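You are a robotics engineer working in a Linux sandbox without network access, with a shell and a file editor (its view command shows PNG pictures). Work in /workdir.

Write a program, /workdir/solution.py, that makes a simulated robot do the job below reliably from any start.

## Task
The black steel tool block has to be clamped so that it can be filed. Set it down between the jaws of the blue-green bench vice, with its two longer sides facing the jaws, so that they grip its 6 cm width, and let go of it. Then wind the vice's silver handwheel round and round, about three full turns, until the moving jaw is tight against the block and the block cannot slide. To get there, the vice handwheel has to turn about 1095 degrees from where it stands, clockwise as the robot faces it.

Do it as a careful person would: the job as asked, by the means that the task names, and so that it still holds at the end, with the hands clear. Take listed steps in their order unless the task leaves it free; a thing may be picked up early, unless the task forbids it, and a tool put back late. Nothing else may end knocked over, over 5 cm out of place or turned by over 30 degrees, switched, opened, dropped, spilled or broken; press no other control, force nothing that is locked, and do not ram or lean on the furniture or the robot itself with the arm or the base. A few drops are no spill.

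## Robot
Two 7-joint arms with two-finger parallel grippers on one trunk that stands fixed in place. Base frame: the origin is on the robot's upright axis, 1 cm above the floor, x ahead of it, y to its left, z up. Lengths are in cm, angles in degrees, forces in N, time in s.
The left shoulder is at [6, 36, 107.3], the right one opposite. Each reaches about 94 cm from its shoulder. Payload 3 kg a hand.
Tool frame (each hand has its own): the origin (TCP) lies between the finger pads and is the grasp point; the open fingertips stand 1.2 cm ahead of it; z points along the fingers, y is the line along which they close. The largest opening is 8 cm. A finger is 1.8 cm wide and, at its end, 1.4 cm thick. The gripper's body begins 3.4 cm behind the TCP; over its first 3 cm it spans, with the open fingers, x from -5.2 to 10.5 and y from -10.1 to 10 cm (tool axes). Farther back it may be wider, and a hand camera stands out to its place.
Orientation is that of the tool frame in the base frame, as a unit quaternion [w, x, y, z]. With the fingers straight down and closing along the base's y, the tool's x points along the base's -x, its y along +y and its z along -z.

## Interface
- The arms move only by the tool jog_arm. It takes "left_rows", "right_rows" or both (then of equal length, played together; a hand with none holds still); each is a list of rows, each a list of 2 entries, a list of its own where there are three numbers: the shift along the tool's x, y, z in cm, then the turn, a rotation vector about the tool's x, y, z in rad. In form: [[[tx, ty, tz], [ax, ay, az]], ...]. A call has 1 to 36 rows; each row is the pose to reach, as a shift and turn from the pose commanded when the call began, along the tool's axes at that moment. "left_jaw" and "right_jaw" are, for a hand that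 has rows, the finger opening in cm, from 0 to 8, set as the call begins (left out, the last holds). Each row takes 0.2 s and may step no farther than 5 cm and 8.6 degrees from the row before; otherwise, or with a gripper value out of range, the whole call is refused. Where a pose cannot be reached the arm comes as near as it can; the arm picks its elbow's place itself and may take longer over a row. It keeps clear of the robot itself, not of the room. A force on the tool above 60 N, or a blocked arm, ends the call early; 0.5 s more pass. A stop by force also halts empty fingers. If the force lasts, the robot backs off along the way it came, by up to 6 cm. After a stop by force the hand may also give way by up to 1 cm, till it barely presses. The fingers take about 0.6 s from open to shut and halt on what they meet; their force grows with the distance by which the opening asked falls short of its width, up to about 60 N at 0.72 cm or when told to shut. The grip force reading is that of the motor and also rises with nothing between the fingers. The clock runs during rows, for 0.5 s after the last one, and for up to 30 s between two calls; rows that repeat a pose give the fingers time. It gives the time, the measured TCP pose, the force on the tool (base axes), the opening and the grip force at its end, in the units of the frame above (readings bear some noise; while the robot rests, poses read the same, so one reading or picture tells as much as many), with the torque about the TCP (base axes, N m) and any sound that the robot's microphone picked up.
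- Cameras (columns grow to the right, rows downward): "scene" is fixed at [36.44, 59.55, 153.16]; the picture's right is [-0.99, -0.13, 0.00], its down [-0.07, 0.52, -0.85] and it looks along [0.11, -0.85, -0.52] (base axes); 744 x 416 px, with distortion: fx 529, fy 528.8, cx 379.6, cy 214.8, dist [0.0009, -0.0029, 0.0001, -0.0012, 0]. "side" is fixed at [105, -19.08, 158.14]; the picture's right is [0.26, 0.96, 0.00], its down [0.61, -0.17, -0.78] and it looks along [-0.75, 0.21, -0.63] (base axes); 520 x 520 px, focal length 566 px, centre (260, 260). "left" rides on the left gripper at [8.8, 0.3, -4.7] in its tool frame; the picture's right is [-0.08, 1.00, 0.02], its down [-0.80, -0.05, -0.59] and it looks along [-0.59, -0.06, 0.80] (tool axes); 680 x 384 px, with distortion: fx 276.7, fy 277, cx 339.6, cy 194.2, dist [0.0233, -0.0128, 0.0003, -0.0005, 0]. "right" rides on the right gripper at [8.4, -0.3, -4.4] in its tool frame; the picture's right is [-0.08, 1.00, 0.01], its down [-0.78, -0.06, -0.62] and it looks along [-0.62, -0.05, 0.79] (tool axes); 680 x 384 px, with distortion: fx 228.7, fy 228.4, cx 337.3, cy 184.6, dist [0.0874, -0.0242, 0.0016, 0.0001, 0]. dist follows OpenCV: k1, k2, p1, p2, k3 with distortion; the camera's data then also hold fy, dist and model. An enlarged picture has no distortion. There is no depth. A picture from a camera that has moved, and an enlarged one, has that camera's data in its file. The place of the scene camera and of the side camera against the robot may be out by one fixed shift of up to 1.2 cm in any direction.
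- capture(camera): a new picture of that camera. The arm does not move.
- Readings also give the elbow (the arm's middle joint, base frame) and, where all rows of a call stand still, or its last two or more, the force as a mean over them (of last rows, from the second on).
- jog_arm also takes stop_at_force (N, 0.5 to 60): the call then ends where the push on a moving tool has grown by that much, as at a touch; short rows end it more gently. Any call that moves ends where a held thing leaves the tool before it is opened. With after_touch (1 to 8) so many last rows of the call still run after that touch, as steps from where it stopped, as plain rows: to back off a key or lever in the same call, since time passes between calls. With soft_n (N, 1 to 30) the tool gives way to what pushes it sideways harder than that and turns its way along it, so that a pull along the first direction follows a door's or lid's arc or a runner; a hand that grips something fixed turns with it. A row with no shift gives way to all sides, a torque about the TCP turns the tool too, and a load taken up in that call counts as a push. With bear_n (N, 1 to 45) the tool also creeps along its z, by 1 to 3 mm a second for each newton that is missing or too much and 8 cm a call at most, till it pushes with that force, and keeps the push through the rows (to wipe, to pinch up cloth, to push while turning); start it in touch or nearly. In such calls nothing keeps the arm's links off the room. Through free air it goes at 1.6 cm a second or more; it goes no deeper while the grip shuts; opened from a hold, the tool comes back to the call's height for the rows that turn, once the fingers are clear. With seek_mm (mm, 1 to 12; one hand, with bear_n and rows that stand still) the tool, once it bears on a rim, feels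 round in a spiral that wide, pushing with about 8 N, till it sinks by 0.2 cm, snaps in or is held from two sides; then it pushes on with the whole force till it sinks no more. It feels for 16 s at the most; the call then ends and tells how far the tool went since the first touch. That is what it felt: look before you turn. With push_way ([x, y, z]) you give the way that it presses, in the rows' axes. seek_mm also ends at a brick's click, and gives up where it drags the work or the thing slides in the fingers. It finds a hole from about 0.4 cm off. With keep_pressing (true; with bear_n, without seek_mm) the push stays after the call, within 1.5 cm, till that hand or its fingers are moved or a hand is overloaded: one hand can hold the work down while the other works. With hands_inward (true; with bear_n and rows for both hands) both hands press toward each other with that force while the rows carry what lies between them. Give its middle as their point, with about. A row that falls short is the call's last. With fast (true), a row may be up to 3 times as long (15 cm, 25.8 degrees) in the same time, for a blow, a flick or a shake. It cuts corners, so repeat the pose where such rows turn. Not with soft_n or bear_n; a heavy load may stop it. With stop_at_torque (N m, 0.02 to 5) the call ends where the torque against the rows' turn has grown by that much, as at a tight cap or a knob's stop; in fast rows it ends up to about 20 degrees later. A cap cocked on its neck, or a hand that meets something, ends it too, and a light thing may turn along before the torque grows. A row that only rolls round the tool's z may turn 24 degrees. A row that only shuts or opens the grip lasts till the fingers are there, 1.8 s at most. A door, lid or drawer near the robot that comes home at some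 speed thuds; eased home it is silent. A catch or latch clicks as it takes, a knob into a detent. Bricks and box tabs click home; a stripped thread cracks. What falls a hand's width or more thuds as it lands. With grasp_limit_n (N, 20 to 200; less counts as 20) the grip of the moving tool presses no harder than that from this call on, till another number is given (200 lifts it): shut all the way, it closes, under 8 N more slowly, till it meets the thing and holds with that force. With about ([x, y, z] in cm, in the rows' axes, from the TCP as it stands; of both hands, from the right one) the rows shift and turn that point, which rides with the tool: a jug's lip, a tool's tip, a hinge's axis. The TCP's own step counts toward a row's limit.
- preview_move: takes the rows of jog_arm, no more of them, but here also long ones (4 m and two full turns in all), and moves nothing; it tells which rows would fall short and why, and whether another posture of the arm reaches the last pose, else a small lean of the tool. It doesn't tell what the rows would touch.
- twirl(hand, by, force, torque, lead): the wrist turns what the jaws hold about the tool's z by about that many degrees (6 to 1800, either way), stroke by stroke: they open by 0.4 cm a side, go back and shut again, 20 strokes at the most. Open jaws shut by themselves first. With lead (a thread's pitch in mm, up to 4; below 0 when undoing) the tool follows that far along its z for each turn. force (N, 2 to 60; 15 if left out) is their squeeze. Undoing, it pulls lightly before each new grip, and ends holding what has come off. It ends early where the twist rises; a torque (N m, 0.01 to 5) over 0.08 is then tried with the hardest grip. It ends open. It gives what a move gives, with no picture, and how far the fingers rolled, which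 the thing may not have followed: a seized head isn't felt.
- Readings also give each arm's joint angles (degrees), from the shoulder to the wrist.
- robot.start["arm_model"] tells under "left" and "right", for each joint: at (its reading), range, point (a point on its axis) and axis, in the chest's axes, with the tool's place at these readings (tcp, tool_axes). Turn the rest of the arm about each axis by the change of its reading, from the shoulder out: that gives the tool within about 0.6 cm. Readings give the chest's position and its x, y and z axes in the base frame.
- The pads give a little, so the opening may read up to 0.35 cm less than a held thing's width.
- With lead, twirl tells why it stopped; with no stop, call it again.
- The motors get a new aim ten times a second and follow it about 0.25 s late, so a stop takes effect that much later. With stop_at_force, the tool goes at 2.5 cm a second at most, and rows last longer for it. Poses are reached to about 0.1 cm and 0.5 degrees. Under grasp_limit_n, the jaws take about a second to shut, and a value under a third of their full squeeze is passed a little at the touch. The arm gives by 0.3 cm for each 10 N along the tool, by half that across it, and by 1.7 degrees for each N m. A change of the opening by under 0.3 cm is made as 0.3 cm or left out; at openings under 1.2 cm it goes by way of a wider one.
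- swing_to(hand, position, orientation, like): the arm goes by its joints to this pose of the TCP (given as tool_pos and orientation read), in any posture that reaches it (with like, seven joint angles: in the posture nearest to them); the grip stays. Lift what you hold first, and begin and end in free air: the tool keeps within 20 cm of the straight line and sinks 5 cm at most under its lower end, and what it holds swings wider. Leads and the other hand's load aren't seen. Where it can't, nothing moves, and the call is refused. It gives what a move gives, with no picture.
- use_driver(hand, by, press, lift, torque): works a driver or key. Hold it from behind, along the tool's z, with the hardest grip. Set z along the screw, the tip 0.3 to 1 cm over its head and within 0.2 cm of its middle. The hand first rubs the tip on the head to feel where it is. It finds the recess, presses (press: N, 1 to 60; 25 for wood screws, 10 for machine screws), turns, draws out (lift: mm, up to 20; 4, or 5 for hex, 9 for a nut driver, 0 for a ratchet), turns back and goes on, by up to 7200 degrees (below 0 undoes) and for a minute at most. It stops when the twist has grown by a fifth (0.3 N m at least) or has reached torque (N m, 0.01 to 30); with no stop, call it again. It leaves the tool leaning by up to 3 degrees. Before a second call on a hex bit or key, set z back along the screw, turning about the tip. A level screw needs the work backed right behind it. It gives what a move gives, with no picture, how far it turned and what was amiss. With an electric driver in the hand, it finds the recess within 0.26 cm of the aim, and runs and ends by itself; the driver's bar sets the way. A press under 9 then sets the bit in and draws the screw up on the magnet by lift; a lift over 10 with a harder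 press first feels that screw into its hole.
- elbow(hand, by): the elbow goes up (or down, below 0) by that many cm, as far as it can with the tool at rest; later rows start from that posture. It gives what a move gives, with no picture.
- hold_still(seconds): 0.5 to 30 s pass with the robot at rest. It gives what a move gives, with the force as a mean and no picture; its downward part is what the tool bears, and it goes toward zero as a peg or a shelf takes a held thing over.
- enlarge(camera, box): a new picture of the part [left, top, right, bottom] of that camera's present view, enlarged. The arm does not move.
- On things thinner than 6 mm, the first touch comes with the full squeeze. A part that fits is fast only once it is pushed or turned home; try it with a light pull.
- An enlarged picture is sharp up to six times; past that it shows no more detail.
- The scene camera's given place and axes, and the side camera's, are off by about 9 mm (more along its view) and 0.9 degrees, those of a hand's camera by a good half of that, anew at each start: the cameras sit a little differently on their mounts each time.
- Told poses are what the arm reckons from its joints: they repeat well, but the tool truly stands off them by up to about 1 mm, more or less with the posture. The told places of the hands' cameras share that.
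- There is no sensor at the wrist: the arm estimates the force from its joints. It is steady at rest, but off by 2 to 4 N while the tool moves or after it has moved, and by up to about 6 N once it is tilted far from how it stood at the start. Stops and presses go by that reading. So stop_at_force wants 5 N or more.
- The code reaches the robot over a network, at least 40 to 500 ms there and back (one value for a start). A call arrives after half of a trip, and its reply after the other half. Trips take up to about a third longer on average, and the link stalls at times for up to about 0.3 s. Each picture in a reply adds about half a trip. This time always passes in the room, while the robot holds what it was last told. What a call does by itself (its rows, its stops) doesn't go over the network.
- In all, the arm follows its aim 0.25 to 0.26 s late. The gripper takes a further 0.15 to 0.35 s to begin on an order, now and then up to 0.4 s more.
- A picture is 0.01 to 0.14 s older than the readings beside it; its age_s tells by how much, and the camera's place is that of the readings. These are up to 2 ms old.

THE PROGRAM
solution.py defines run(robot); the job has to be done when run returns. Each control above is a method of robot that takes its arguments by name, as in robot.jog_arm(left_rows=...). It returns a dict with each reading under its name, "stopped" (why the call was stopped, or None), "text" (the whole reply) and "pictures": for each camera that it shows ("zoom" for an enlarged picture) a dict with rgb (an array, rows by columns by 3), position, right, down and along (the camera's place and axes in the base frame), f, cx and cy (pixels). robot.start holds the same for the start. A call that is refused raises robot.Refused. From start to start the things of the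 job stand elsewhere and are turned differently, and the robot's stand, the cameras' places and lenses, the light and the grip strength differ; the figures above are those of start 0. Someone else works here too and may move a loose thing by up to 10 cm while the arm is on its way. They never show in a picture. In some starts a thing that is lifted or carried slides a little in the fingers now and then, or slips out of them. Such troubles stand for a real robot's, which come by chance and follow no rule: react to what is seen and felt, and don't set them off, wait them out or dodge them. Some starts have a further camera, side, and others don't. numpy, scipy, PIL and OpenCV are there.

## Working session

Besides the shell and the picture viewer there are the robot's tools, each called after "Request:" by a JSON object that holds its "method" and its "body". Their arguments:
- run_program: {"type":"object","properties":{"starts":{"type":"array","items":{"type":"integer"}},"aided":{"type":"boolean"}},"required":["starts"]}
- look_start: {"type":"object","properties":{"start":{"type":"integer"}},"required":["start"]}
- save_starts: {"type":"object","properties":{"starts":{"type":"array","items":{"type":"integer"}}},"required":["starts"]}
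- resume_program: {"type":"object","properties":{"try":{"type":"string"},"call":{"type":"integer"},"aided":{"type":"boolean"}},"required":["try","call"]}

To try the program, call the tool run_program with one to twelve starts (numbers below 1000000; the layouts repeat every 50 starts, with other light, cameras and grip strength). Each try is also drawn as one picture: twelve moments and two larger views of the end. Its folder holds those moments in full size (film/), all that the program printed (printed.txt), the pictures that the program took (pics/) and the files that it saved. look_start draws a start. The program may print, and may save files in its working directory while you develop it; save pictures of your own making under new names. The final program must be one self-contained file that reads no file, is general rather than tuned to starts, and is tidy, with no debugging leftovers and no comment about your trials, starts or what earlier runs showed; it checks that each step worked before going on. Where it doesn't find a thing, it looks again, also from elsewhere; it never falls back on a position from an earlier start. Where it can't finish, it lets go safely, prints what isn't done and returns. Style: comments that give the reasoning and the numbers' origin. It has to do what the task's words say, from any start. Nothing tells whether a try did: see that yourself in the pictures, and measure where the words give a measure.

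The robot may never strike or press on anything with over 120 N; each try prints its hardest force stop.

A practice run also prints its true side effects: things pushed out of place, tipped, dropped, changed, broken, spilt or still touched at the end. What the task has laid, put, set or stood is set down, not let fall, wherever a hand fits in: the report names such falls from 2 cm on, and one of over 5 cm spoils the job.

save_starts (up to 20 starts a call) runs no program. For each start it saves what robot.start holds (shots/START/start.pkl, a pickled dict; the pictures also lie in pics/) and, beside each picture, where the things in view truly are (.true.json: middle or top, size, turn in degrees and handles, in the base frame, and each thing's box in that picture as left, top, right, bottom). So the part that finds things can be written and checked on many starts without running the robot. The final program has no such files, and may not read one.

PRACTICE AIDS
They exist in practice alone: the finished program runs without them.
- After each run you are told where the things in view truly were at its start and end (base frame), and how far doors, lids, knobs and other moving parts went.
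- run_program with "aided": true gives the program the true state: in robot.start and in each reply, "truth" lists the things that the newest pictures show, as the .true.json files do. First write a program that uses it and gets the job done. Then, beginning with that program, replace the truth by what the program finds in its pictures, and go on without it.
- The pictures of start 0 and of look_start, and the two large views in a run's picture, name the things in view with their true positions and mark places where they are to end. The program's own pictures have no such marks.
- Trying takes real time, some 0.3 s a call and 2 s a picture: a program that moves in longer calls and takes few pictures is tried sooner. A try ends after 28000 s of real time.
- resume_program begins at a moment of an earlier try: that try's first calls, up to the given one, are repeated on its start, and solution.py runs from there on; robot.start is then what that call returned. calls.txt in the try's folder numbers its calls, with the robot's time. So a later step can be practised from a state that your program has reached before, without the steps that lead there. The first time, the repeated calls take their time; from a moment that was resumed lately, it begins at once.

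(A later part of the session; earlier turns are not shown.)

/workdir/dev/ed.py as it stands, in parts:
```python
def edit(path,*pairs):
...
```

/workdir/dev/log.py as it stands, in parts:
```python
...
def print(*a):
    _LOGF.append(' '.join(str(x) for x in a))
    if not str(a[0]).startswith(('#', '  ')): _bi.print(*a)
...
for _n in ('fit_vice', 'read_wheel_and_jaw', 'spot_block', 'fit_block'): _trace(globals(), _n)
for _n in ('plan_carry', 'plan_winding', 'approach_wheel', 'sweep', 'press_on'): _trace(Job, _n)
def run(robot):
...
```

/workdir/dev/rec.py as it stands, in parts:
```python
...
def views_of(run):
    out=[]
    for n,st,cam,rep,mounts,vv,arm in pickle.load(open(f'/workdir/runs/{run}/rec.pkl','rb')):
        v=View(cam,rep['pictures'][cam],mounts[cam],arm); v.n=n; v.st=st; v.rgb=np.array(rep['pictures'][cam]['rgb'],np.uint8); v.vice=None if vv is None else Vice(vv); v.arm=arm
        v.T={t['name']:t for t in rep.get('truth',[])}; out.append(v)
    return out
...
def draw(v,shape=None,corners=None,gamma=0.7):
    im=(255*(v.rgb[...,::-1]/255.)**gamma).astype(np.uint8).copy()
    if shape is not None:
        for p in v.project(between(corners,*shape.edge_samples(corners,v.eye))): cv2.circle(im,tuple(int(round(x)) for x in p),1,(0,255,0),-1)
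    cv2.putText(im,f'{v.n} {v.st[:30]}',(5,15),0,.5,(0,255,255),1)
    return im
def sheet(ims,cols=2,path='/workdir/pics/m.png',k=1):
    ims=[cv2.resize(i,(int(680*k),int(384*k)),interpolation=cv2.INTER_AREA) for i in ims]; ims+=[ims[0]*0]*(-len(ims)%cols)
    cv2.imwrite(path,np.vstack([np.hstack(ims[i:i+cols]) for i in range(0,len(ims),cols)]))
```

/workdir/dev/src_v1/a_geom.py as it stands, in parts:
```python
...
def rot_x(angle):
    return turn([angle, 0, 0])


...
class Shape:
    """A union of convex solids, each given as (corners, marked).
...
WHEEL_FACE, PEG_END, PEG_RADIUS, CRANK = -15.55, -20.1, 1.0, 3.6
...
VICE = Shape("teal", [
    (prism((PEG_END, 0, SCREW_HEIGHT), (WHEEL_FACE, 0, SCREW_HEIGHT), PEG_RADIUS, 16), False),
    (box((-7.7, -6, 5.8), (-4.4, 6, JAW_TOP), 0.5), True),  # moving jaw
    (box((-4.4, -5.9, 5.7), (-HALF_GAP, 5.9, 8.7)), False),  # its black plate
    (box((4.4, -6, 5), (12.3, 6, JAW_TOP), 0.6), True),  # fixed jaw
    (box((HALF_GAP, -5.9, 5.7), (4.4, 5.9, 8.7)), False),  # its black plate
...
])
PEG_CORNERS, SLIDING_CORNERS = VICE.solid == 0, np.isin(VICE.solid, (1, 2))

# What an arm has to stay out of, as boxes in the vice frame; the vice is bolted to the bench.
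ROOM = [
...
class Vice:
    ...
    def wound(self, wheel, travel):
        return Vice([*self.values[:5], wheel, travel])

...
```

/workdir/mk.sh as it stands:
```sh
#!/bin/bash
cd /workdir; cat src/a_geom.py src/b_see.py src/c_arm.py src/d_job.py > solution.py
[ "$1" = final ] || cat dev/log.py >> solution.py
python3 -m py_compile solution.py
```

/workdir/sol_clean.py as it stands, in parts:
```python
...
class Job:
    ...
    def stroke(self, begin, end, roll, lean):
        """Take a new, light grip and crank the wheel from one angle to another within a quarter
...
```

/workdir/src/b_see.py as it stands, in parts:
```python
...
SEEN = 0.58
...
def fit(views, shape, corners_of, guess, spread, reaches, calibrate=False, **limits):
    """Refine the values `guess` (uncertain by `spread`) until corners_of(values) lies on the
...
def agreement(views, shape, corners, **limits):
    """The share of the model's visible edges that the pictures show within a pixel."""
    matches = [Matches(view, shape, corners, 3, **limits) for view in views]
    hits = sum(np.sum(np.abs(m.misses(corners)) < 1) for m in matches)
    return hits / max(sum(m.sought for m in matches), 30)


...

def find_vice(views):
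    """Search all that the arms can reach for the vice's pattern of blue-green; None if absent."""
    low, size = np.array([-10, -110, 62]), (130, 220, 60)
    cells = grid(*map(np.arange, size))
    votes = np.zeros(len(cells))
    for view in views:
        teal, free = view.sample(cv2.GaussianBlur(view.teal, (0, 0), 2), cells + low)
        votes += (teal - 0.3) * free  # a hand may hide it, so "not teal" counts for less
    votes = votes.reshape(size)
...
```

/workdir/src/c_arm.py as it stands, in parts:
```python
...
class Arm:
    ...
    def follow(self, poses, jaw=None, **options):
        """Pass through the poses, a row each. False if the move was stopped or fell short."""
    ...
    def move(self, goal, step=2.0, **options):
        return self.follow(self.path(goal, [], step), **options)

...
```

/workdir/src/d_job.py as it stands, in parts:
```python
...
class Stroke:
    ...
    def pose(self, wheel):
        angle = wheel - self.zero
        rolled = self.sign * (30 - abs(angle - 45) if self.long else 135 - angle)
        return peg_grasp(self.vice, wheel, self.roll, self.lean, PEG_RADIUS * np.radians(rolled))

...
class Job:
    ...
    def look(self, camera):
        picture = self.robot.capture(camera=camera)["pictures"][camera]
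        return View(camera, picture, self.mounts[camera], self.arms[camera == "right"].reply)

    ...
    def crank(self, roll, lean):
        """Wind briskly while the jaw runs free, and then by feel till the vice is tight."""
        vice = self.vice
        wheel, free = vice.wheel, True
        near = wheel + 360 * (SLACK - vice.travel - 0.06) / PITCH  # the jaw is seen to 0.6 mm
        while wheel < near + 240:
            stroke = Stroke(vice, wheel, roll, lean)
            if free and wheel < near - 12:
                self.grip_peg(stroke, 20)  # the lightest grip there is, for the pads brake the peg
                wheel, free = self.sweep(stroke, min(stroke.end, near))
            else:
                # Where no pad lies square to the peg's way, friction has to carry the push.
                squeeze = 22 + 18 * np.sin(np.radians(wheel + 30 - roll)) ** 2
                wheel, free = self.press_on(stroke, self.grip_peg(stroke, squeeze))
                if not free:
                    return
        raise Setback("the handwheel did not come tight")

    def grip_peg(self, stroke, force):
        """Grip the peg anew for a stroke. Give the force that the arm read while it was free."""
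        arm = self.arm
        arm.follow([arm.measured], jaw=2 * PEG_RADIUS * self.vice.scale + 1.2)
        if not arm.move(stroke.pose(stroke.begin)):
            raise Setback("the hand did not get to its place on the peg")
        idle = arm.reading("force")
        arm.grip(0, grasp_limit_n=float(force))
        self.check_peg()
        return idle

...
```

```bash
cd /workdir && for s in 66 36 61; do grep "RG\|approach_wheel \[\|Looking" runs/017_start$s/log.txt | cut -c1-150; done
```

```text
    approach_wheel ['left', 0, 45]
  RG est -0 (360) true-est: end 0.4 open 0.4 grip -1.8 Fend [-0. -1.  0.] Fgrip [-0.  0.  0.] w 2.04
  RG est 109 (109) true-est: end -0.8 open -0.4 grip -0.7 Fend [ 1. -7.  6.] Fgrip [ 2. -6.  0.] w 2.04
  RG est 169 (169) true-est: end 1.6 open 1.8 grip 2.4 Fend [-0. -4.  8.] Fgrip [-0. -0.  0.] w 2.02
  RG est 286 (286) true-est: end 7.2 open 7.4 grip 6.0 Fend [  1.  -5. -10.] Fgrip [ 1. -7. -0.] w 1.99
Looking again, since the peg is not between the fingers.
    approach_wheel ['left', 30, 45]
  RG est -32 (298) true-est: end 360.1 open 358.8 grip 354.9 Fend [ 0. -0. -1.] Fgrip [ 0. -3.  0.] w 2.04
  RG est 16 (346) true-est: end 358.1 open 358.0 grip 354.4 Fend [-4.  4. -1.] Fgrip [ 1.  1. -0.] w 2.04
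  RG est 136 (106) true-est: end 358.8 open 359.5 grip 360.2 Fend [  6. -13.  -0.] Fgrip [ 2. -8. -1.] w 2.04
  RG est 199 (169) true-est: end 363.0 open 363.4 grip 364.2 Fend [ -1. -10.   1.] Fgrip [-0. -3.  0.] w 2.02
  RG est 315 (285) true-est: end 369.2 open 369.2 grip 361.8 Fend [ -0.  -3. -18.] Fgrip [ 4. -7. -3.] w 2.04
  RG est 374 (344) true-est: end 362.7 open 360.4 grip 354.7 Fend [ -3.   7. -20.] Fgrip [ 0. -0. -1.] w 2.04
  RG est 496 (106) true-est: end 360.2 open 360.4 grip 361.5 Fend [  5. -13.   0.] Fgrip [ 3. -8.  0.] w 2.04
  RG est 560 (170) true-est: end 362.3 open 362.8 grip 364.4 Fend [ 2. -8.  0.] Fgrip [-0. -0.  0.] w 2.04
  RG est 676 (286) true-est: end 369.5 open 369.3 grip 363.4 Fend [ -0.  -4. -18.] Fgrip [ 4. -8. -3.] w 2.04
  RG est 720 (330) true-est: end 362.1 open 359.2 grip 353.5 Fend [ -7.   8. -18.] Fgrip [-3.  3.  0.] w 2.02
  RG est 731 (341) true-est: end 356.3 open 356.3 grip 354.4 Fend [-4. 19.  1.] Fgrip [-0.  0.  0.] w 2.04
    approach_wheel ['left', 0, 45]
  RG est 0 (0) true-est: end -0.3 open -0.3 grip -0.6 Fend [0. 1. 0.] Fgrip [-0.  0.  0.] w 1.93
  RG est 102 (102) true-est: end 6.7 open 8.6 grip 8.7 Fend [ 1.  1. 19.] Fgrip [-1.  3.  1.] w 1.91
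  RG est 162 (162) true-est: end 6.2 open 6.5 grip 0.7 Fend [-2. -2. 20.] Fgrip [-0.  0. -0.] w 1.91
  RG est 285 (285) true-est: end 3.7 open 4.3 grip 4.3 Fend [ -3.   1. -20.] Fgrip [ 0. -2. -0.] w 1.91
  RG est 347 (347) true-est: end 2.4 open 2.7 grip 0.1 Fend [ -1.   3. -19.] Fgrip [ 0. -1. -0.] w 1.89
  RG est 463 (103) true-est: end 3.6 open 3.9 grip 3.9 Fend [ 1. -1. 18.] Fgrip [-0.  3.  1.] w 1.91
  RG est 525 (165) true-est: end 3.1 open 3.2 grip 0.8 Fend [ 0. -3. 11.] Fgrip [0. 3. 0.] w 1.91
  RG est 645 (285) true-est: end 2.9 open 3.1 grip 3.1 Fend [ -9.   5. -14.] Fgrip [-0. -3. -1.] w 1.91
  RG est 708 (348) true-est: end 1.1 open 1.1 grip -0.5 Fend [ -3.   3. -15.] Fgrip [ 1. -0. -0.] w 1.89
  RG est 823 (103) true-est: end 3.4 open 3.8 grip 3.9 Fend [ 0. -1. 18.] Fgrip [-1.  3.  1.] w 1.91
  RG est 883 (163) true-est: end 3.3 open 3.5 grip -0.2 Fend [-0. -4. 13.] Fgrip [-0. -0.  1.] w 1.91
  RG est 1005 (285) true-est: end 3.6 open 4.5 grip 4.5 Fend [ -2.  -0. -21.] Fgrip [ 3. -4. -1.] w 1.91
  RG est 1063 (343) true-est: end 2.3 open 2.5 grip 0.7 Fend [ -3.   4. -15.] Fgrip [-0. -0. -0.] w 1.91
Looking again, since the right arm did not get through (stopped in row 10 (right hand): the held thing left the tool; the commanded pose is now the me
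Looking again, since the block is not between the fingers.
    approach_wheel ['left', 0, 45]
  RG est -0 (360) true-est: end 0.1 open 0.1 grip 1.3 Fend [-0.  1. -0.] Fgrip [0. 0. 0.] w 2.12
  RG est 106 (106) true-est: end 3.4 open 3.6 grip 3.5 Fend [-1.  0.  8.] Fgrip [-1.  5.  0.] w 2.12
  RG est 164 (164) true-est: end 4.3 open 4.4 grip 0.2 Fend [-0. -4. 12.] Fgrip [ 0. -1.  0.] w 2.12
  RG est 290 (290) true-est: end -1.1 open -0.8 grip -0.8 Fend [ -3.   4. -12.] Fgrip [ 0. -0.  0.] w 2.12
  RG est 350 (350) true-est: end -0.6 open -0.3 grip 0.9 Fend [ 1.  7. -4.] Fgrip [-0.  0.  0.] w 2.09
  RG est 465 (105) true-est: end 3.2 open 3.5 grip 3.4 Fend [ 1. -0. 11.] Fgrip [-2.  5. -0.] w 2.12
  RG est 524 (164) true-est: end 4.0 open 4.2 grip -0.1 Fend [-0. -2. 11.] Fgrip [ 0. -0.  0.] w 2.12
  RG est 649 (289) true-est: end -1.2 open -0.8 grip -0.8 Fend [ -2.   3. -12.] Fgrip [0. 0. 0.] w 2.12
  RG est 710 (350) true-est: end -0.6 open -0.1 grip 0.6 Fend [-1.  6. -3.] Fgrip [ 0. -0. -0.] w 2.09
  RG est 825 (105) true-est: end 3.0 open 3.2 grip 3.1 Fend [ 3. -1. 10.] Fgrip [0. 3. 0.] w 2.12
  RG est 884 (164) true-est: end 4.5 open 4.8 grip 0.3 Fend [ 3. -4. 12.] Fgrip [1. 2. 1.] w 2.12
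  RG est 1009 (289) true-est: end -1.5 open -0.9 grip -0.9 Fend [ -2.   0. -11.] Fgrip [-0.  0. -0.] w 2.12
  RG est 1070 (350) true-est: end -0.6 open -0.4 grip 0.5 Fend [-3.  6. -1.] Fgrip [-1. -1.  1.] w 2.09
```

```bash
cd /workdir && ls runs/017_start66/pics | grep png | tr '\n' ' '; cat runs/017_start66/pics/$(ls runs/017_start66/pics | grep "left.json" | tail -5 | head -1); grep -B12 -A3 "Looking" runs/017_start61/log.txt | grep -v "fit_vice" | cut -c1-250
```

```text
000_left.png 000_right.png 000_scene.png 000_side.png 007_right.png 010_right.png 014_right.png 017_right.png 020_right.png 022_right.png 030_right.png 043_left.png 046_left.png 050_left.png 058_left.png 060_left.png 063_left.png 066_left.png 068_left.png 071_left.png 074_left.png 076_left.png 079_left.png 082_left.png 084_left.png 087_left.png 098_left.png 102_left.png 105_left.png 112_left.png 115_left.png 118_left.png 120_left.png 122_left.png 126_left.png 128_left.png 130_left.png 133_left.png 136_left.png 138_left.png 141_left.png 143_left.png 146_left.png 149_left.png 151_left.png 153_left.png 156_left.png 159_left.png 161_left.png 164_left.png 166_left.png 168_left.png 172_left.png 174_left.png 176_left.png 179_left.png 181_left.png 184_left.png 187_left.png 194_left.png 196_left.png 200_left.png 218_left.png 221_left.png 224_left.png {"position": [44.7, -12.29, 96.19], "right": [0.0285, 0.9176, 0.3963], "down": [0.1318, -0.3965, 0.9085], "along": [0.9909, 0.0263, -0.1322], "f": 250.2, "cx": 332.7, "cy": 187.5, "fy": 250.7, "dist": [0.0511, -0.0229, -0.0019, 0.0014, 0], "model": "radial", "age_s": 0.053}    fit_block [[[57.73, 6.21, 91.6], 'yaw-160.0 tilt0.0'], 0.82]
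#15 t30.3 move<pick_up r n3 p[57.68, 6.2, 100.81] F[-0.2, -0.8, -0.3] w6.21/0.0 q[25, 25, 16, 95, -8, 62, 1]
#16 capture look<look_again<pick_up right TRUE block [57.7, 6.2, 94.7] -160.0 0 wheel -0.0
    fit_block [[[57.71, 6.26, 91.63], 'yaw-160.0 tilt0.0'], 0.8]
#17 t32.7 move<pick_up r n8 p[57.7, 6.27, 96.89] F[0.2, -0.2, 0.1] w6.21/0.0 q[26, 27, 16, 97, -9, 57, 2]
#18 capture look<look_again<pick_up right TRUE block [57.7, 6.2, 94.7] -160.0 0 wheel -0.0
    fit_block [[[57.69, 6.24, 91.68], 'yaw-160.1 tilt0.0'], 0.79]
#19 t34.9 grip<pick_up r n1 p[57.7, 6.26, 96.9] F[-0.6, -0.9, 0.2] w3.54/37.3 q[26, 27, 16, 97, -9, 57, 2]
#20 t37.2 move<carry r n8 p[57.7, 6.27, 107.48] F[0.3, 0.5, -12.0] w3.54/37.0 q[25, 22, 17, 89, -7, 70, 1]
#22 t39.8 travel<carry r n10 p[69.31, 0.38, 107.55] F[0.6, 0.2, -0.4] w0.0/25.0 q[15, 37, 23, 67, -14, 78, -78] heard: thud stopped in row 10 (right hand): the held thing left the tool; the commanded pose is now the measured one
#23 t41.2 grip<let_go r n1 p[69.31, 0.36, 107.56] F[-0.1, 0.2, -0.7] w6.18/0.0 q[15, 37, 23, 67, -14, 78, -78]
#24 t42.2 move<let_go r n2 p[69.34, 0.34, 110.84] F[0.4, 1.0, -0.5] w6.18/0.0 q[16, 37, 23, 62, -14, 84, -78]
Looking again, since the right arm did not get through (stopped in row 10 (right hand): the held thing left the tool; the commanded pose is now the measured one).
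#26 capture look<look_round right TRUE block [68.3, 0.8, 94.7] -97.0 0 wheel -0.0
#27 capture look<look_round left TRUE block [68.3, 0.8, 94.7] -97.0 0 wheel -0.0
    spot_block [[[[68.3, 0.62, 91.58], 'yaw84.0 tilt0.0'], 1.1], [[[68.74, 1.17, 91.58], 'yaw-108.0 tilt0.0'], 0.72], [[[68.86, 1.07, 91.58], 'yaw96.0 tilt0.0'], 0.7], [[[67.86, 0.41, 91.58], 'yaw-84.0 tilt0.0'], 0.7]]
--
#34 capture look<look_again<pick_up right TRUE block [68.3, 0.8, 94.7] -97.0 0 wheel -0.0
    fit_block [[[68.3, 0.82, 91.63], 'yaw-97.1 tilt0.1'], 0.84]
#35 t54.5 move<pick_up r n3 p[68.29, 0.83, 101.06] F[0.9, -0.1, 0.2] w6.18/0.1 q[36, 38, -4, 72, -9, 74, 110]
#36 capture look<look_again<pick_up right TRUE block [68.3, 0.8, 94.7] -97.0 0 wheel -0.0
    fit_block [[[68.3, 0.77, 91.64], 'yaw-97.0 tilt0.1'], 0.81]
#37 t57.0 move<pick_up r n8 p[68.29, 0.78, 97.05] F[0.1, -1.1, -0.9] w6.18/0.0 q[36, 40, -4, 75, -10, 69, 111]
#38 capture look<look_again<pick_up right TRUE block [68.3, 0.8, 94.7] -97.0 0 wheel -0.0
    fit_block [[[68.27, 0.77, 91.67], 'yaw-97.1 tilt0.1'], 0.83]
#39 t58.9 grip<pick_up r n1 p[68.27, 0.78, 97.1] F[3.3, -0.7, -0.7] w3.54/37.3 q[36, 40, -4, 75, -10, 69, 111]
#40 t60.7 move<carry r n8 p[68.28, 0.74, 105.26] F[0.2, -1.2, -0.1] w0.0/25.8 q[36, 37, -4, 68, -9, 79, 109] stopped in row 7 (right hand): the held thing left the tool; the commanded pose is now the measured one
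#41 t62.1 grip<let_go r n1 p[68.29, 0.73, 105.27] F[0.6, 0.0, -0.1] w6.18/0.1 q[36, 37, -4, 68, -9, 79, 109]
#42 t63.3 move<let_go r n3 p[68.3, 0.73, 110.87] F[-0.5, -0.1, 0.0] w6.18/0.0 q[36, 37, -4, 59, -9, 88, 108]
Looking again, since the block is not between the fingers.
#44 capture look<look_round right TRUE block [68.4, 0.7, 94.7] -98.0 0 wheel -0.0
#45 capture look<look_round left TRUE block [68.4, 0.7, 94.7] -98.0 0 wheel -0.0
    spot_block [[[[68.59, 0.54, 91.58], 'yaw-96.0 tilt0.0'], 1.12], [[[68.86, 1.07, 91.58], 'yaw96.0 tilt0.0'], 0.89], [[[69.31, 1.94, 91.58], 'yaw108.0 tilt0.0'], 0.85], [[[69.83, 2.95, 91.58], 'yaw132.0 tilt0.0'], 0.84]]
```

```bash
cd /workdir && python3 -c "
import cv2,numpy as np
ims=[cv2.imread(f'runs/017_start66/pics/{n:03d}_left.png') for n in (68,76,84,87)]
cv2.imwrite('pics/m.png',np.vstack([np.hstack(ims[:2]),np.hstack(ims[2:])]))"
```

```text
(no output)
```

View /workdir/pics/m.png

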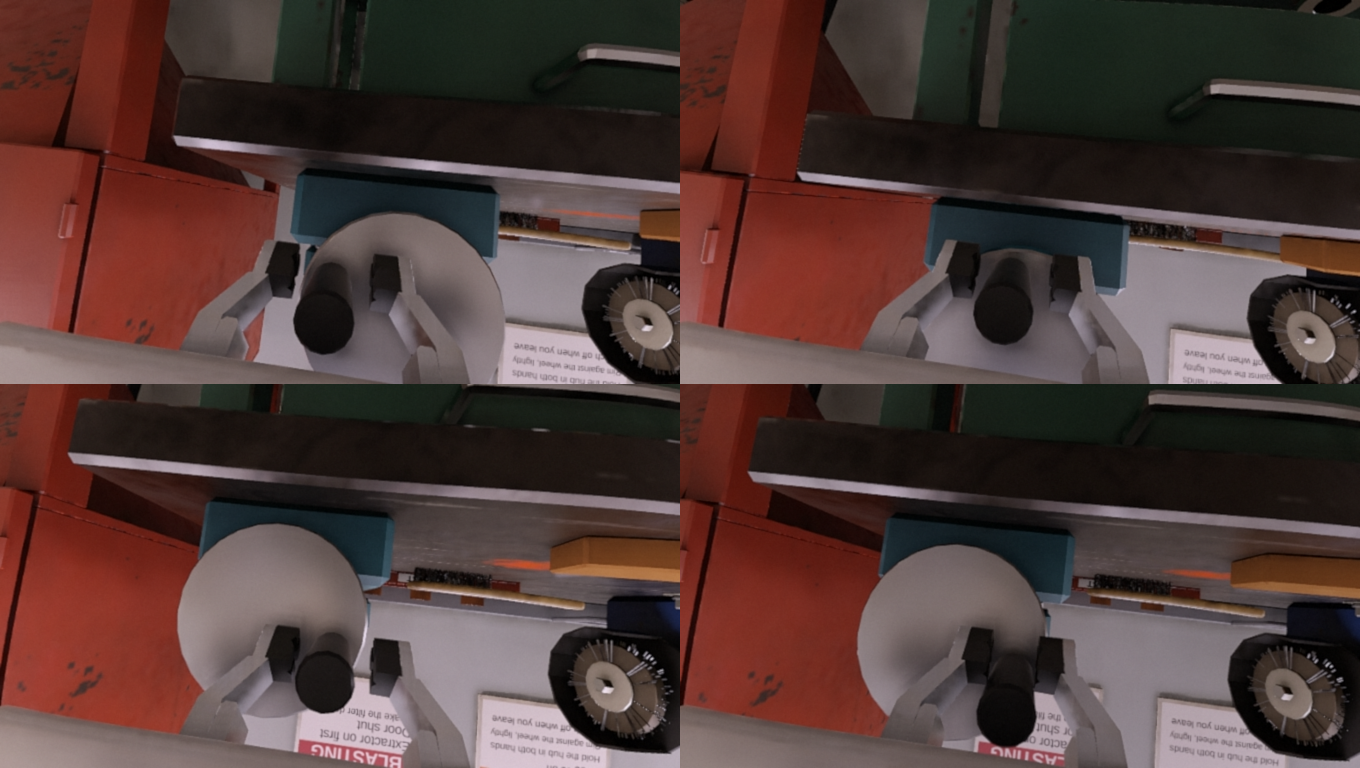

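```bash
cd /workdir && python3 - <<'EOF'
exec(open('dev/ed.py').read())
edit('src/a_geom.py',
'''np.isin(VICE.solid, (1, 2))
''','''np.isin(VICE.solid, (1, 2))
PEG = Shape("dark", [(VICE.corners[PEG_CORNERS], True)])  # end on, it is dark before the wheel
''')
edit('src/b_see.py',
'def find_vice(views):',
'''def read_peg(view, vice):
    """The wheel's angle, from the view of a hand that is at the peg. If the peg doesn't show
    near where `vice` has it, that angle stands."""
    corners = vice.corners()[PEG_CORNERS]
    shift = fit([view], PEG, lambda values: corners + vice.axes @ values, np.zeros(3),
                [0.2, 1, 1], (30, 22, 16, 11, 7, 5, 3, 2))  # 30 pixels are 1 cm from so near
    if agreement([view], PEG, corners + vice.axes @ shift) < SEEN:
        return vice.wheel
    _, behind, outward = shift @ rot_x(vice.wheel) / vice.scale
    return vice.wheel - np.degrees(np.arctan2(behind, CRANK + outward))


def find_vice(views):''')
edit('src/d_job.py',
'''                if not free:
                    return
''','''                if not free:
                    return
            wheel = self.release_peg(wheel)
''',
('    def grip_peg(self, stroke, force):', '        if not arm.move(stroke.pose(stroke.begin)):'),
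'''    def release_peg(self, wheel):
        """Open the fingers and see at what angle the wheel stands. The hand's place tells that
        only to about 10 degrees, since the pads' friction decides how far the peg has rolled."""
        arm, vice = self.arm, self.vice
        arm.follow([arm.measured], jaw=2 * PEG_RADIUS * vice.scale + 1.6)
        return read_peg(self.look(arm.hand), vice.wound(wheel, vice.travel))

    def grip_peg(self, stroke, force):
        """Grip the peg for a stroke. Give the force that the arm read while it was still free."""
        arm = self.arm
''')
edit('dev/log.py', "'sweep', 'press_on')", "'sweep', 'press_on', 'release_peg')")
EOF
./mk.sh
```

```text
(no output)
```

Request:
{"method": "run_program", "body": {"starts": [66,57,52,68,70], "aided": true}}

```text
start 66: the program ran to its end; ended at 217 s after 135 calls; force stops 0; side effects: none; picture: runs/018_start66/film.png
truly, at the start (base frame, cm): tool block middle [75.2, 7.3, 89.3], turned -69.0 degrees; vice jaws top [73.2, -12.7, 92.0], turned -89.0 degrees; vice handwheel middle [57.7, -12.9, 94.1], turned to -0.0 degrees (shut 0.0, open 360.0); blast cabinet door middle [64.1, -62.3, 109.3], turned to 0.0 degrees (shut 0.0, open 110.0); oilstone middle [62.5, 13.2, 87.4], turned -79.0 degrees
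truly, at the end (base frame, cm): tool block middle [74.2, -12.7, 95.0], turned -89.0 degrees; vice jaws top [73.2, -12.7, 92.0], turned -89.0 degrees; vice handwheel middle [57.7, -13.1, 94.1], turned to 1099.4 degrees (shut 0.0, open 360.0); vice jaw middle [69.2, -12.7, 93.7], slid to 1.88 (shut -1.5, open 2.6); oilstone middle [62.5, 13.2, 87.4], turned -79.0 degrees; wire brush middle [86.0, 15.0, 88.3], turned -92.0 degrees; blast cabinet door middle [64.1, -62.3, 109.3], turned to 0.0 degrees (shut 0.0, open 110.0)
truly, parts that move: vice handwheel turns from 0 (shut) to 360 (open) degrees: -0 at the start, -1.3 to 1099.4 on the way, 1099.4 at the end; blast cabinet door turns from 0 (shut) to 110 (open) degrees: 0 at the start, 0 to 0 on the way, 0 at the end; vice jaw slides from -15 (shut) to 26 (open) mm: -0 at the start, -0 to 18.8 on the way, 18.8 at the end; finishing bench right drawer slides from 0 (shut) to 381 (open) mm: 0 at the start, 0 to 0 on the way, 0 at the end; wire wheel brush turns from 0 (shut) to 360 (open) degrees: 0 at the start, 0 to 0 on the way, 0 at the end
The block is clamped in the vice.

start 57: the program ran to its end; ended at 759 s after 328 calls; force stops 0; side effects: none; picture: runs/018_start57/film.png
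truly, at the start (base frame, cm): tool block middle [43.2, -42.6, 93.8], turned -30.0 degrees; vice jaws top [35.0, -66.3, 96.6], turned -139.0 degrees; vice handwheel middle [24.3, -54.0, 98.8], turned to -0.0 degrees (shut 0.0, open 360.0); vice jaw middle [30.9, -61.6, 98.4], slid to -0.0 (shut -1.6, open 2.7)
truly, at the end (base frame, cm): tool block middle [35.5, -67.1, 99.8], turned 41.0 degrees; vice jaws top [35.0, -66.3, 96.6], turned -139.0 degrees; vice handwheel middle [24.2, -54.1, 98.8], turned to 1099.4 degrees (shut 0.0, open 360.0); vice jaw middle [32.2, -63.1, 98.4], slid to 1.96 (shut -1.6, open 2.7); wire brush middle [59.8, -55.4, 92.8], turned -173.0 degrees; oilstone middle [59.5, -40.2, 91.8], turned -147.0 degrees
truly, parts that move: vice handwheel turns from 0 (shut) to 360 (open) degrees: -0 at the start, -0 to 1099.4 on the way, 1099.4 at the end; vice jaw slides from -16 (shut) to 27 (open) mm: -0 at the start, -0 to 19.6 on the way, 19.6 at the end; finishing bench right drawer slides from 0 (shut) to 399 (open) mm: 0 at the start, 0 to 0 on the way, 0 at the end
Looking again, since the hand was stopped while it tightened.
Looking again, since the hand did not get to its place on the peg.
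Looking again, since no hand can follow the handwheel's peg.
Looking again, since no hand can follow the handwheel's peg.
Looking again, since no hand can follow the handwheel's peg.
The block is clamped in the vice.

start 52: the program ran to its end; ended at 264 s after 163 calls; force stops 0; side effects: none; picture: runs/018_start52/film.png
truly, at the start (base frame, cm): tool block middle [50.5, 55.8, 93.0], turned 6.0 degrees; vice jaws top [61.5, 42.3, 95.8], turned -44.0 degrees; vice handwheel middle [50.3, 30.6, 98.0], turned to 0.0 degrees (shut 0.0, open 360.0)
truly, at the end (base frame, cm): tool block middle [62.2, 43.1, 99.0], turned -44.0 degrees; vice jaws top [61.5, 42.3, 95.8], turned -44.0 degrees; vice handwheel middle [50.4, 30.5, 98.0], turned to 1095.3 degrees (shut 0.0, open 360.0); vice jaw middle [58.6, 39.3, 97.6], slid to 1.95 (shut -1.6, open 2.7); oilstone middle [32.0, 58.8, 91.0], turned -67.0 degrees
truly, parts that move: vice handwheel turns from 0 (shut) to 360 (open) degrees: 0 at the start, -0.2 to 1095.3 on the way, 1095.3 at the end; vice jaw slides from -16 (shut) to 27 (open) mm: 0 at the start, 0 to 19.5 on the way, 19.5 at the end; finishing bench right drawer slides from 0 (shut) to 397 (open) mm: 0 at the start, 0 to 0 on the way, 0 at the end; wire wheel brush turns from 0 (shut) to 360 (open) degrees: 0 at the start, 0 to 0 on the way, 0 at the end
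Looking again, since the block met something above the bed.
The block is clamped in the vice.

start 68: the program ran to its end; ended at 281 s after 156 calls; force stops 0; side effects: none; picture: runs/018_start68/film.png
truly, at the start (base frame, cm): tool block middle [73.7, -8.6, 83.9], turned -174.0 degrees; vice jaws top [70.7, -20.6, 86.4], turned -94.0 degrees; vice handwheel middle [56.1, -19.5, 88.4], turned to -0.0 degrees (shut 0.0, open 360.0); blast cabinet door middle [57.9, -66.4, 102.7], turned to 0.0 degrees (shut 0.0, open 110.0); oilstone middle [66.0, 1.3, 82.1], turned -122.0 degrees; wire wheel brush middle [91.9, 26.1, 96.5], turned to 0.0 degrees (shut 0.0, open 360.0); wire brush middle [82.5, 9.4, 83.0], turned -81.0 degrees; vice jaw middle [65.2, -20.2, 88.1], slid to -0.0 (shut -1.4, open 2.4); burred hub middle [67.4, 36.2, 83.6], turned 104.0 degrees
truly, at the end (base frame, cm): tool block middle [71.6, -20.6, 89.3], turned 86.0 degrees; vice jaws top [70.7, -20.6, 86.4], turned -94.0 degrees; vice handwheel middle [56.1, -19.7, 88.4], turned to 1099.4 degrees (shut 0.0, open 360.0); vice jaw middle [66.9, -20.4, 88.1], slid to 1.77 (shut -1.4, open 2.4); oilstone middle [66.0, 1.3, 82.1], turned -122.0 degrees; wire brush middle [82.5, 9.4, 83.0], turned -81.0 degrees; rusty hub middle [95.0, -11.4, 83.6], turned -170.0 degrees; rusty hub middle [94.5, -1.8, 83.6], turned 66.0 degrees
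truly, parts that move: vice handwheel turns from 0 (shut) to 360 (open) degrees: -0 at the start, -0 to 1099.4 on the way, 1099.4 at the end; blast cabinet door turns from 0 (shut) to 110 (open) degrees: 0 at the start, 0 to 0 on the way, 0 at the end; wire wheel brush turns from 0 (shut) to 360 (open) degrees: 0 at the start, 0 to 0 on the way, 0 at the end; vice jaw slides from -14 (shut) to 24 (open) mm: -0 at the start, -0 to 17.7 on the way, 17.7 at the end; wire wheel motor switch turns from 0 (shut) to 90 (open) degrees: 0 at the start, 0 to 0 on the way, 0 at the end; finishing bench right drawer slides from 0 (shut) to 359 (open) mm: 0 at the start, 0 to 0 on the way, 0 at the end
Looking again, since the block is not where it was.
The block is clamped in the vice.

start 70: the program ran to its end; ended at 262 s after 173 calls; force stops 0; side effects: none; picture: runs/018_start70/film.png
truly, at the start (base frame, cm): tool block middle [55.3, 2.8, 80.6], turned -73.0 degrees; vice jaws top [68.0, -7.7, 83.0], turned -84.0 degrees; vice handwheel middle [54.0, -9.1, 84.9], turned to -0.0 degrees (shut 0.0, open 360.0); blast cabinet door middle [63.5, -53.1, 98.7], turned to 0.0 degrees (shut 0.0, open 110.0); vice jaw middle [62.6, -8.2, 84.6], slid to -0.0 (shut -1.4, open 2.3)
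truly, at the end (base frame, cm): tool block middle [68.8, -7.5, 85.8], turned -84.0 degrees; vice jaws top [68.0, -7.7, 83.0], turned -84.0 degrees; vice handwheel middle [54.0, -9.2, 84.9], turned to 1101.9 degrees (shut 0.0, open 360.0); vice jaw middle [64.3, -8.0, 84.6], slid to 1.7 (shut -1.4, open 2.3); wire brush middle [69.2, 16.4, 79.7], turned -123.0 degrees; blast cabinet door middle [63.5, -53.1, 98.7], turned to 0.0 degrees (shut 0.0, open 110.0); rusty hub middle [86.3, 1.4, 80.3], turned -179.0 degrees; oilstone middle [61.9, 21.1, 78.9], turned -91.0 degrees; rusty hub middle [87.3, 10.6, 80.3], turned 57.0 degrees; to blast tray middle [87.5, 10.6, 79.0], turned -94.0 degrees
truly, parts that move: vice handwheel turns from 0 (shut) to 360 (open) degrees: -0 at the start, -0 to 1102.1 on the way, 1101.9 at the end; blast cabinet door turns from 0 (shut) to 110 (open) degrees: 0 at the start, 0 to 0 on the way, 0 at the end; vice jaw slides from -14 (shut) to 23 (open) mm: -0 at the start, -0 to 17 on the way, 17 at the end; wire wheel brush turns from 0 (shut) to 360 (open) degrees: 0 at the start, 0 to 0 on the way, 0 at the end; finishing bench right drawer slides from 0 (shut) to 345 (open) mm: 0 at the start, 0 to 0 on the way, 0 at the end
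Looking again, since the block is not where it was.
Looking again, since the block is not between the fingers.
Looking again, since the block is not between the fingers.
The block is clamped in the vice.
```

```bash
cd /workdir && cat > dev/t_peg.py <<'EOF'
exec(open('/workdir/dev/rec.py').read())
ims=[]
for run in sys.argv[1:]:
    row=[]
    for v in [v for v in views_of(run) if 'release_peg' in v.st]:
        w=v.T['vice handwheel']['now']
        vice=v.vice.wound(w-6,0)
        corners = vice.corners()[PEG_CORNERS]
        shift = fit([v], PEG, lambda values: corners + vice.axes @ values, np.zeros(3), [0.2, 1, 1], (30, 22, 16, 11, 7, 5, 3, 2))
        a=agreement([v], PEG, corners + vice.axes @ shift)
        row.append(f'{w%360:.0f}:{read_peg(v,vice)-w:.1f}({a:.2f})')
        if len(row) in (1,): ims.append(draw(v,PEG,corners + vice.axes @ shift))
    print(run,*row)
sheet(ims[:6],3,k=.66)
EOF
OMP_NUM_THREADS=1 python3 dev/t_peg.py $(cd runs; ls -d 018*); grep -h "approach_wheel \[" runs/018*/log.txt
```

```text
018_start52 104:-6.0(0.51) 167:0.3(0.64) 288:1.1(0.88) 348:-6.0(0.41) 103:-2.7(0.58) 167:0.0(0.59) 288:1.1(0.85) 347:-0.8(0.91) 104:-6.0(0.35) 166:0.1(0.63) 288:0.9(0.88) 345:-0.5(0.87)
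018_start57 9:-2.1(1.00) 40:-6.0(0.49) 162:-6.0(0.43) 223:-6.0(0.26) 342:-6.0(0.53) 47:-7.0(0.62) 162:-6.0(0.38) 221:-6.0(0.33) 345:-6.0(0.58) 48:-7.4(0.69) 162:-6.0(0.49) 220:-6.0(0.31) 330:-6.0(0.34) 342:-0.4(0.64)
018_start66 108:-1.0(0.82) 170:-0.7(0.91) 294:0.9(0.82) 349:0.2(0.96) 108:-1.3(0.87) 170:-0.5(0.96) 293:0.6(0.88) 349:0.7(0.98) 110:-1.2(0.85) 169:-0.8(0.96) 292:0.7(0.83) 349:0.5(0.98)
018_start68 101:-6.0(0.50) 161:-0.2(0.94) 282:0.1(0.76) 347:-0.1(0.89) 102:-6.0(0.47) 160:-0.4(0.82) 282:-0.1(0.81) 346:-0.3(0.92) 101:-6.0(0.47) 159:-0.6(0.76) 282:0.5(0.84) 336:0.2(0.88)
018_start70 108:2.1(0.67) 167:-1.2(0.82) 292:-6.0(0.57) 351:0.2(0.90) 111:2.2(0.60) 168:-1.2(0.77) 291:-2.5(0.73) 350:0.2(0.87) 110:2.7(0.60) 168:-1.3(0.80) 291:-6.0(0.57) 351:0.1(0.84)
    approach_wheel ['right', 0, 45]
    approach_wheel ['right', -120, 60]
    approach_wheel ['left', -90, 45]
    approach_wheel ['left', -120, 45]
    approach_wheel ['left', 0, 45]
    approach_wheel ['left', 0, 45]
    approach_wheel ['left', 0, 45]
```

View /workdir/pics/m.png

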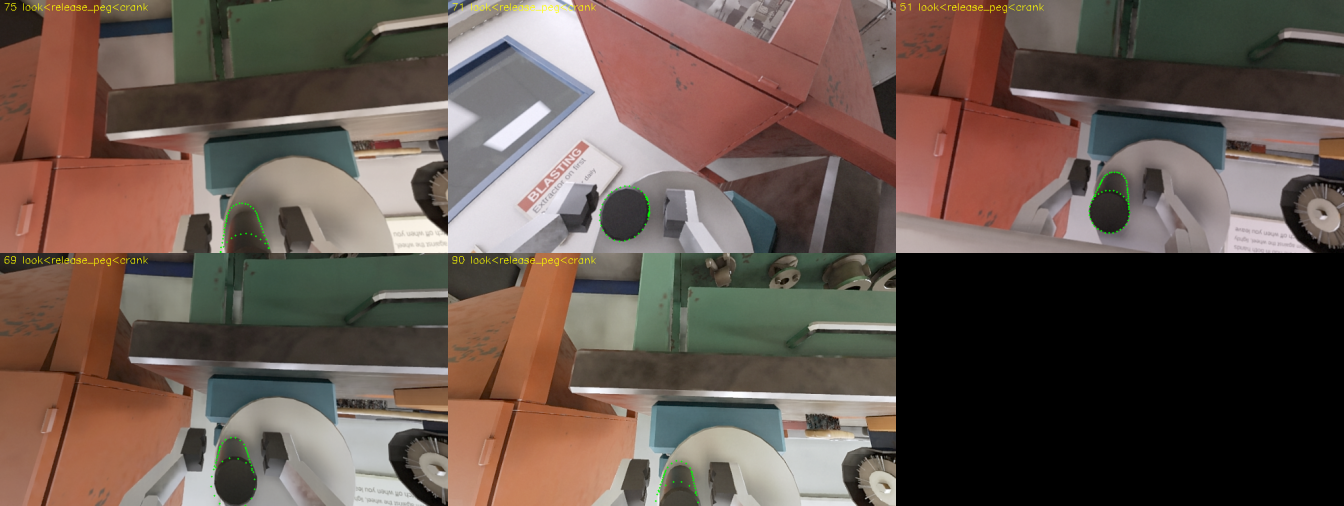

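```bash
cd /workdir && grep -B13 "Looking" runs/018_start52/log.txt | grep -v "fit_vice" | cut -c1-210; echo; grep -B5 -A1 "Looking again, since the block is not bet" runs/018_start70/log.txt | grep -v "fit_vice\|let_go" | cut -c1-200
```

```text
#18 t36.0 move<carry l n8 p[50.51, 55.82, 105.78] F[-0.7, -1.2, -12.5] w3.55/52.1 q[-9, -10, -14, 131, -3, 58, -38]
#20 t38.6 travel<carry l n8 p[52.98, 50.63, 105.75] F[-1.1, 1.6, -12.9] w3.55/52.2 q[-3, -9, -14, 131, -3, 58, -82]
#22 t40.7 travel<carry l n7 p[61.6, 42.37, 105.73] F[-1.6, 0.2, -11.4] w3.55/52.0 q[2, 3, -9, 117, 0, 60, -73]
#23 capture look<carry left TRUE block [61.6, 42.5, 103.6] -44.0 0 wheel 0.0
    fit_block [[[61.59, 42.4, 100.51], 'yaw135.9 tilt0.3'], 0.8]
#24 t41.8 move<carry l n1 p[61.61, 42.36, 105.72] F[-1.8, -0.4, -12.4] w3.55/52.2 q[2, 3, -9, 117, 1, 61, -73]
#25 t43.6 move<carry l n9 p[61.64, 42.38, 104.09] F[0.1, -0.1, 2.5] w3.55/0.1 q[2, 4, -9, 118, 1, 58, -73] stopped in row 6 (left hand): the force on the tool changed by as much as was asked; the commanded pose
#26 t44.6 move<let_go l n2 p[61.62, 42.36, 107.14] F[-2.7, -1.2, 0.1] w0.0/39.3 q[2, 2, -9, 116, 0, 62, -73]
#27 t47.1 move<let_go l n9 p[50.51, 55.74, 107.07] F[-3.1, -0.6, 1.7] w0.0/39.5 q[-8, -11, -16, 130, -3, 60, -39]
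#28 t54.9 move<let_go l n36 p[50.55, 55.78, 96.31] F[-1.1, -1.6, 1.3] w0.0/39.4 q[-8, -2, -16, 138, -1, 43, -40]
#29 t57.0 move<let_go l n7 p[50.58, 55.82, 94.22] F[-1.1, -0.6, 0.9] w0.0/39.1 q[-8, 1, -16, 139, 0, 40, -41]
#30 t58.4 grip<let_go l n1 p[50.58, 55.82, 94.2] F[-1.1, -0.5, 0.8] w6.16/0.0 q[-8, 1, -16, 139, 0, 40, -41]
#31 t60.6 move<let_go l n8 p[50.54, 55.75, 109.27] F[-1.5, -1.2, 0.8] w6.16/0.0 q[-8, -12, -15, 128, -4, 63, -38]
Looking again, since the block met something above the bed.

    fit_block [[[55.88, 9.05, 77.78], 'yaw-72.0 tilt0.1'], 0.86]
#30 t44.1 grip<pick_up l n1 p[55.88, 9.09, 82.53] F[-1.7, -1.0, -0.1] w3.08/45.2 q[15, 27, 13, 123, -12, 31, -58]
#31 t45.4 move<carry l n7 p[55.89, 9.08, 88.31] F[1.2, -1.7, -1.7] w0.0/34.7 q[13, 20, 15, 124, -8, 38, -60] stopped in row 5 (left hand): the held thing left the tool; the commanded pose is now the m
Looking again, since the block is not between the fingers.
#35 capture look<look_round right TRUE block [55.7, 8.9, 80.6] -70.0 0 wheel -0.0
--
    fit_block [[[55.74, 8.94, 77.79], 'yaw-70.3 tilt0.1'], 0.87]
#45 t60.1 grip<pick_up l n1 p[55.77, 8.96, 82.53] F[2.6, -2.2, -1.3] w3.08/45.2 q[10, 27, 18, 123, -16, 32, -98]
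#46 t62.1 move<carry l n7 p[55.72, 8.96, 91.83] F[-0.1, -0.7, -0.7] w0.0/35.3 q[7, 16, 22, 123, -9, 42, -103] stopped in row 7 (left hand): the held thing left the tool; the commanded pose is now the 
Looking again, since the block is not between the fingers.
#50 capture look<look_round right TRUE block [55.4, 8.8, 80.6] -73.0 0 wheel -0.0
```

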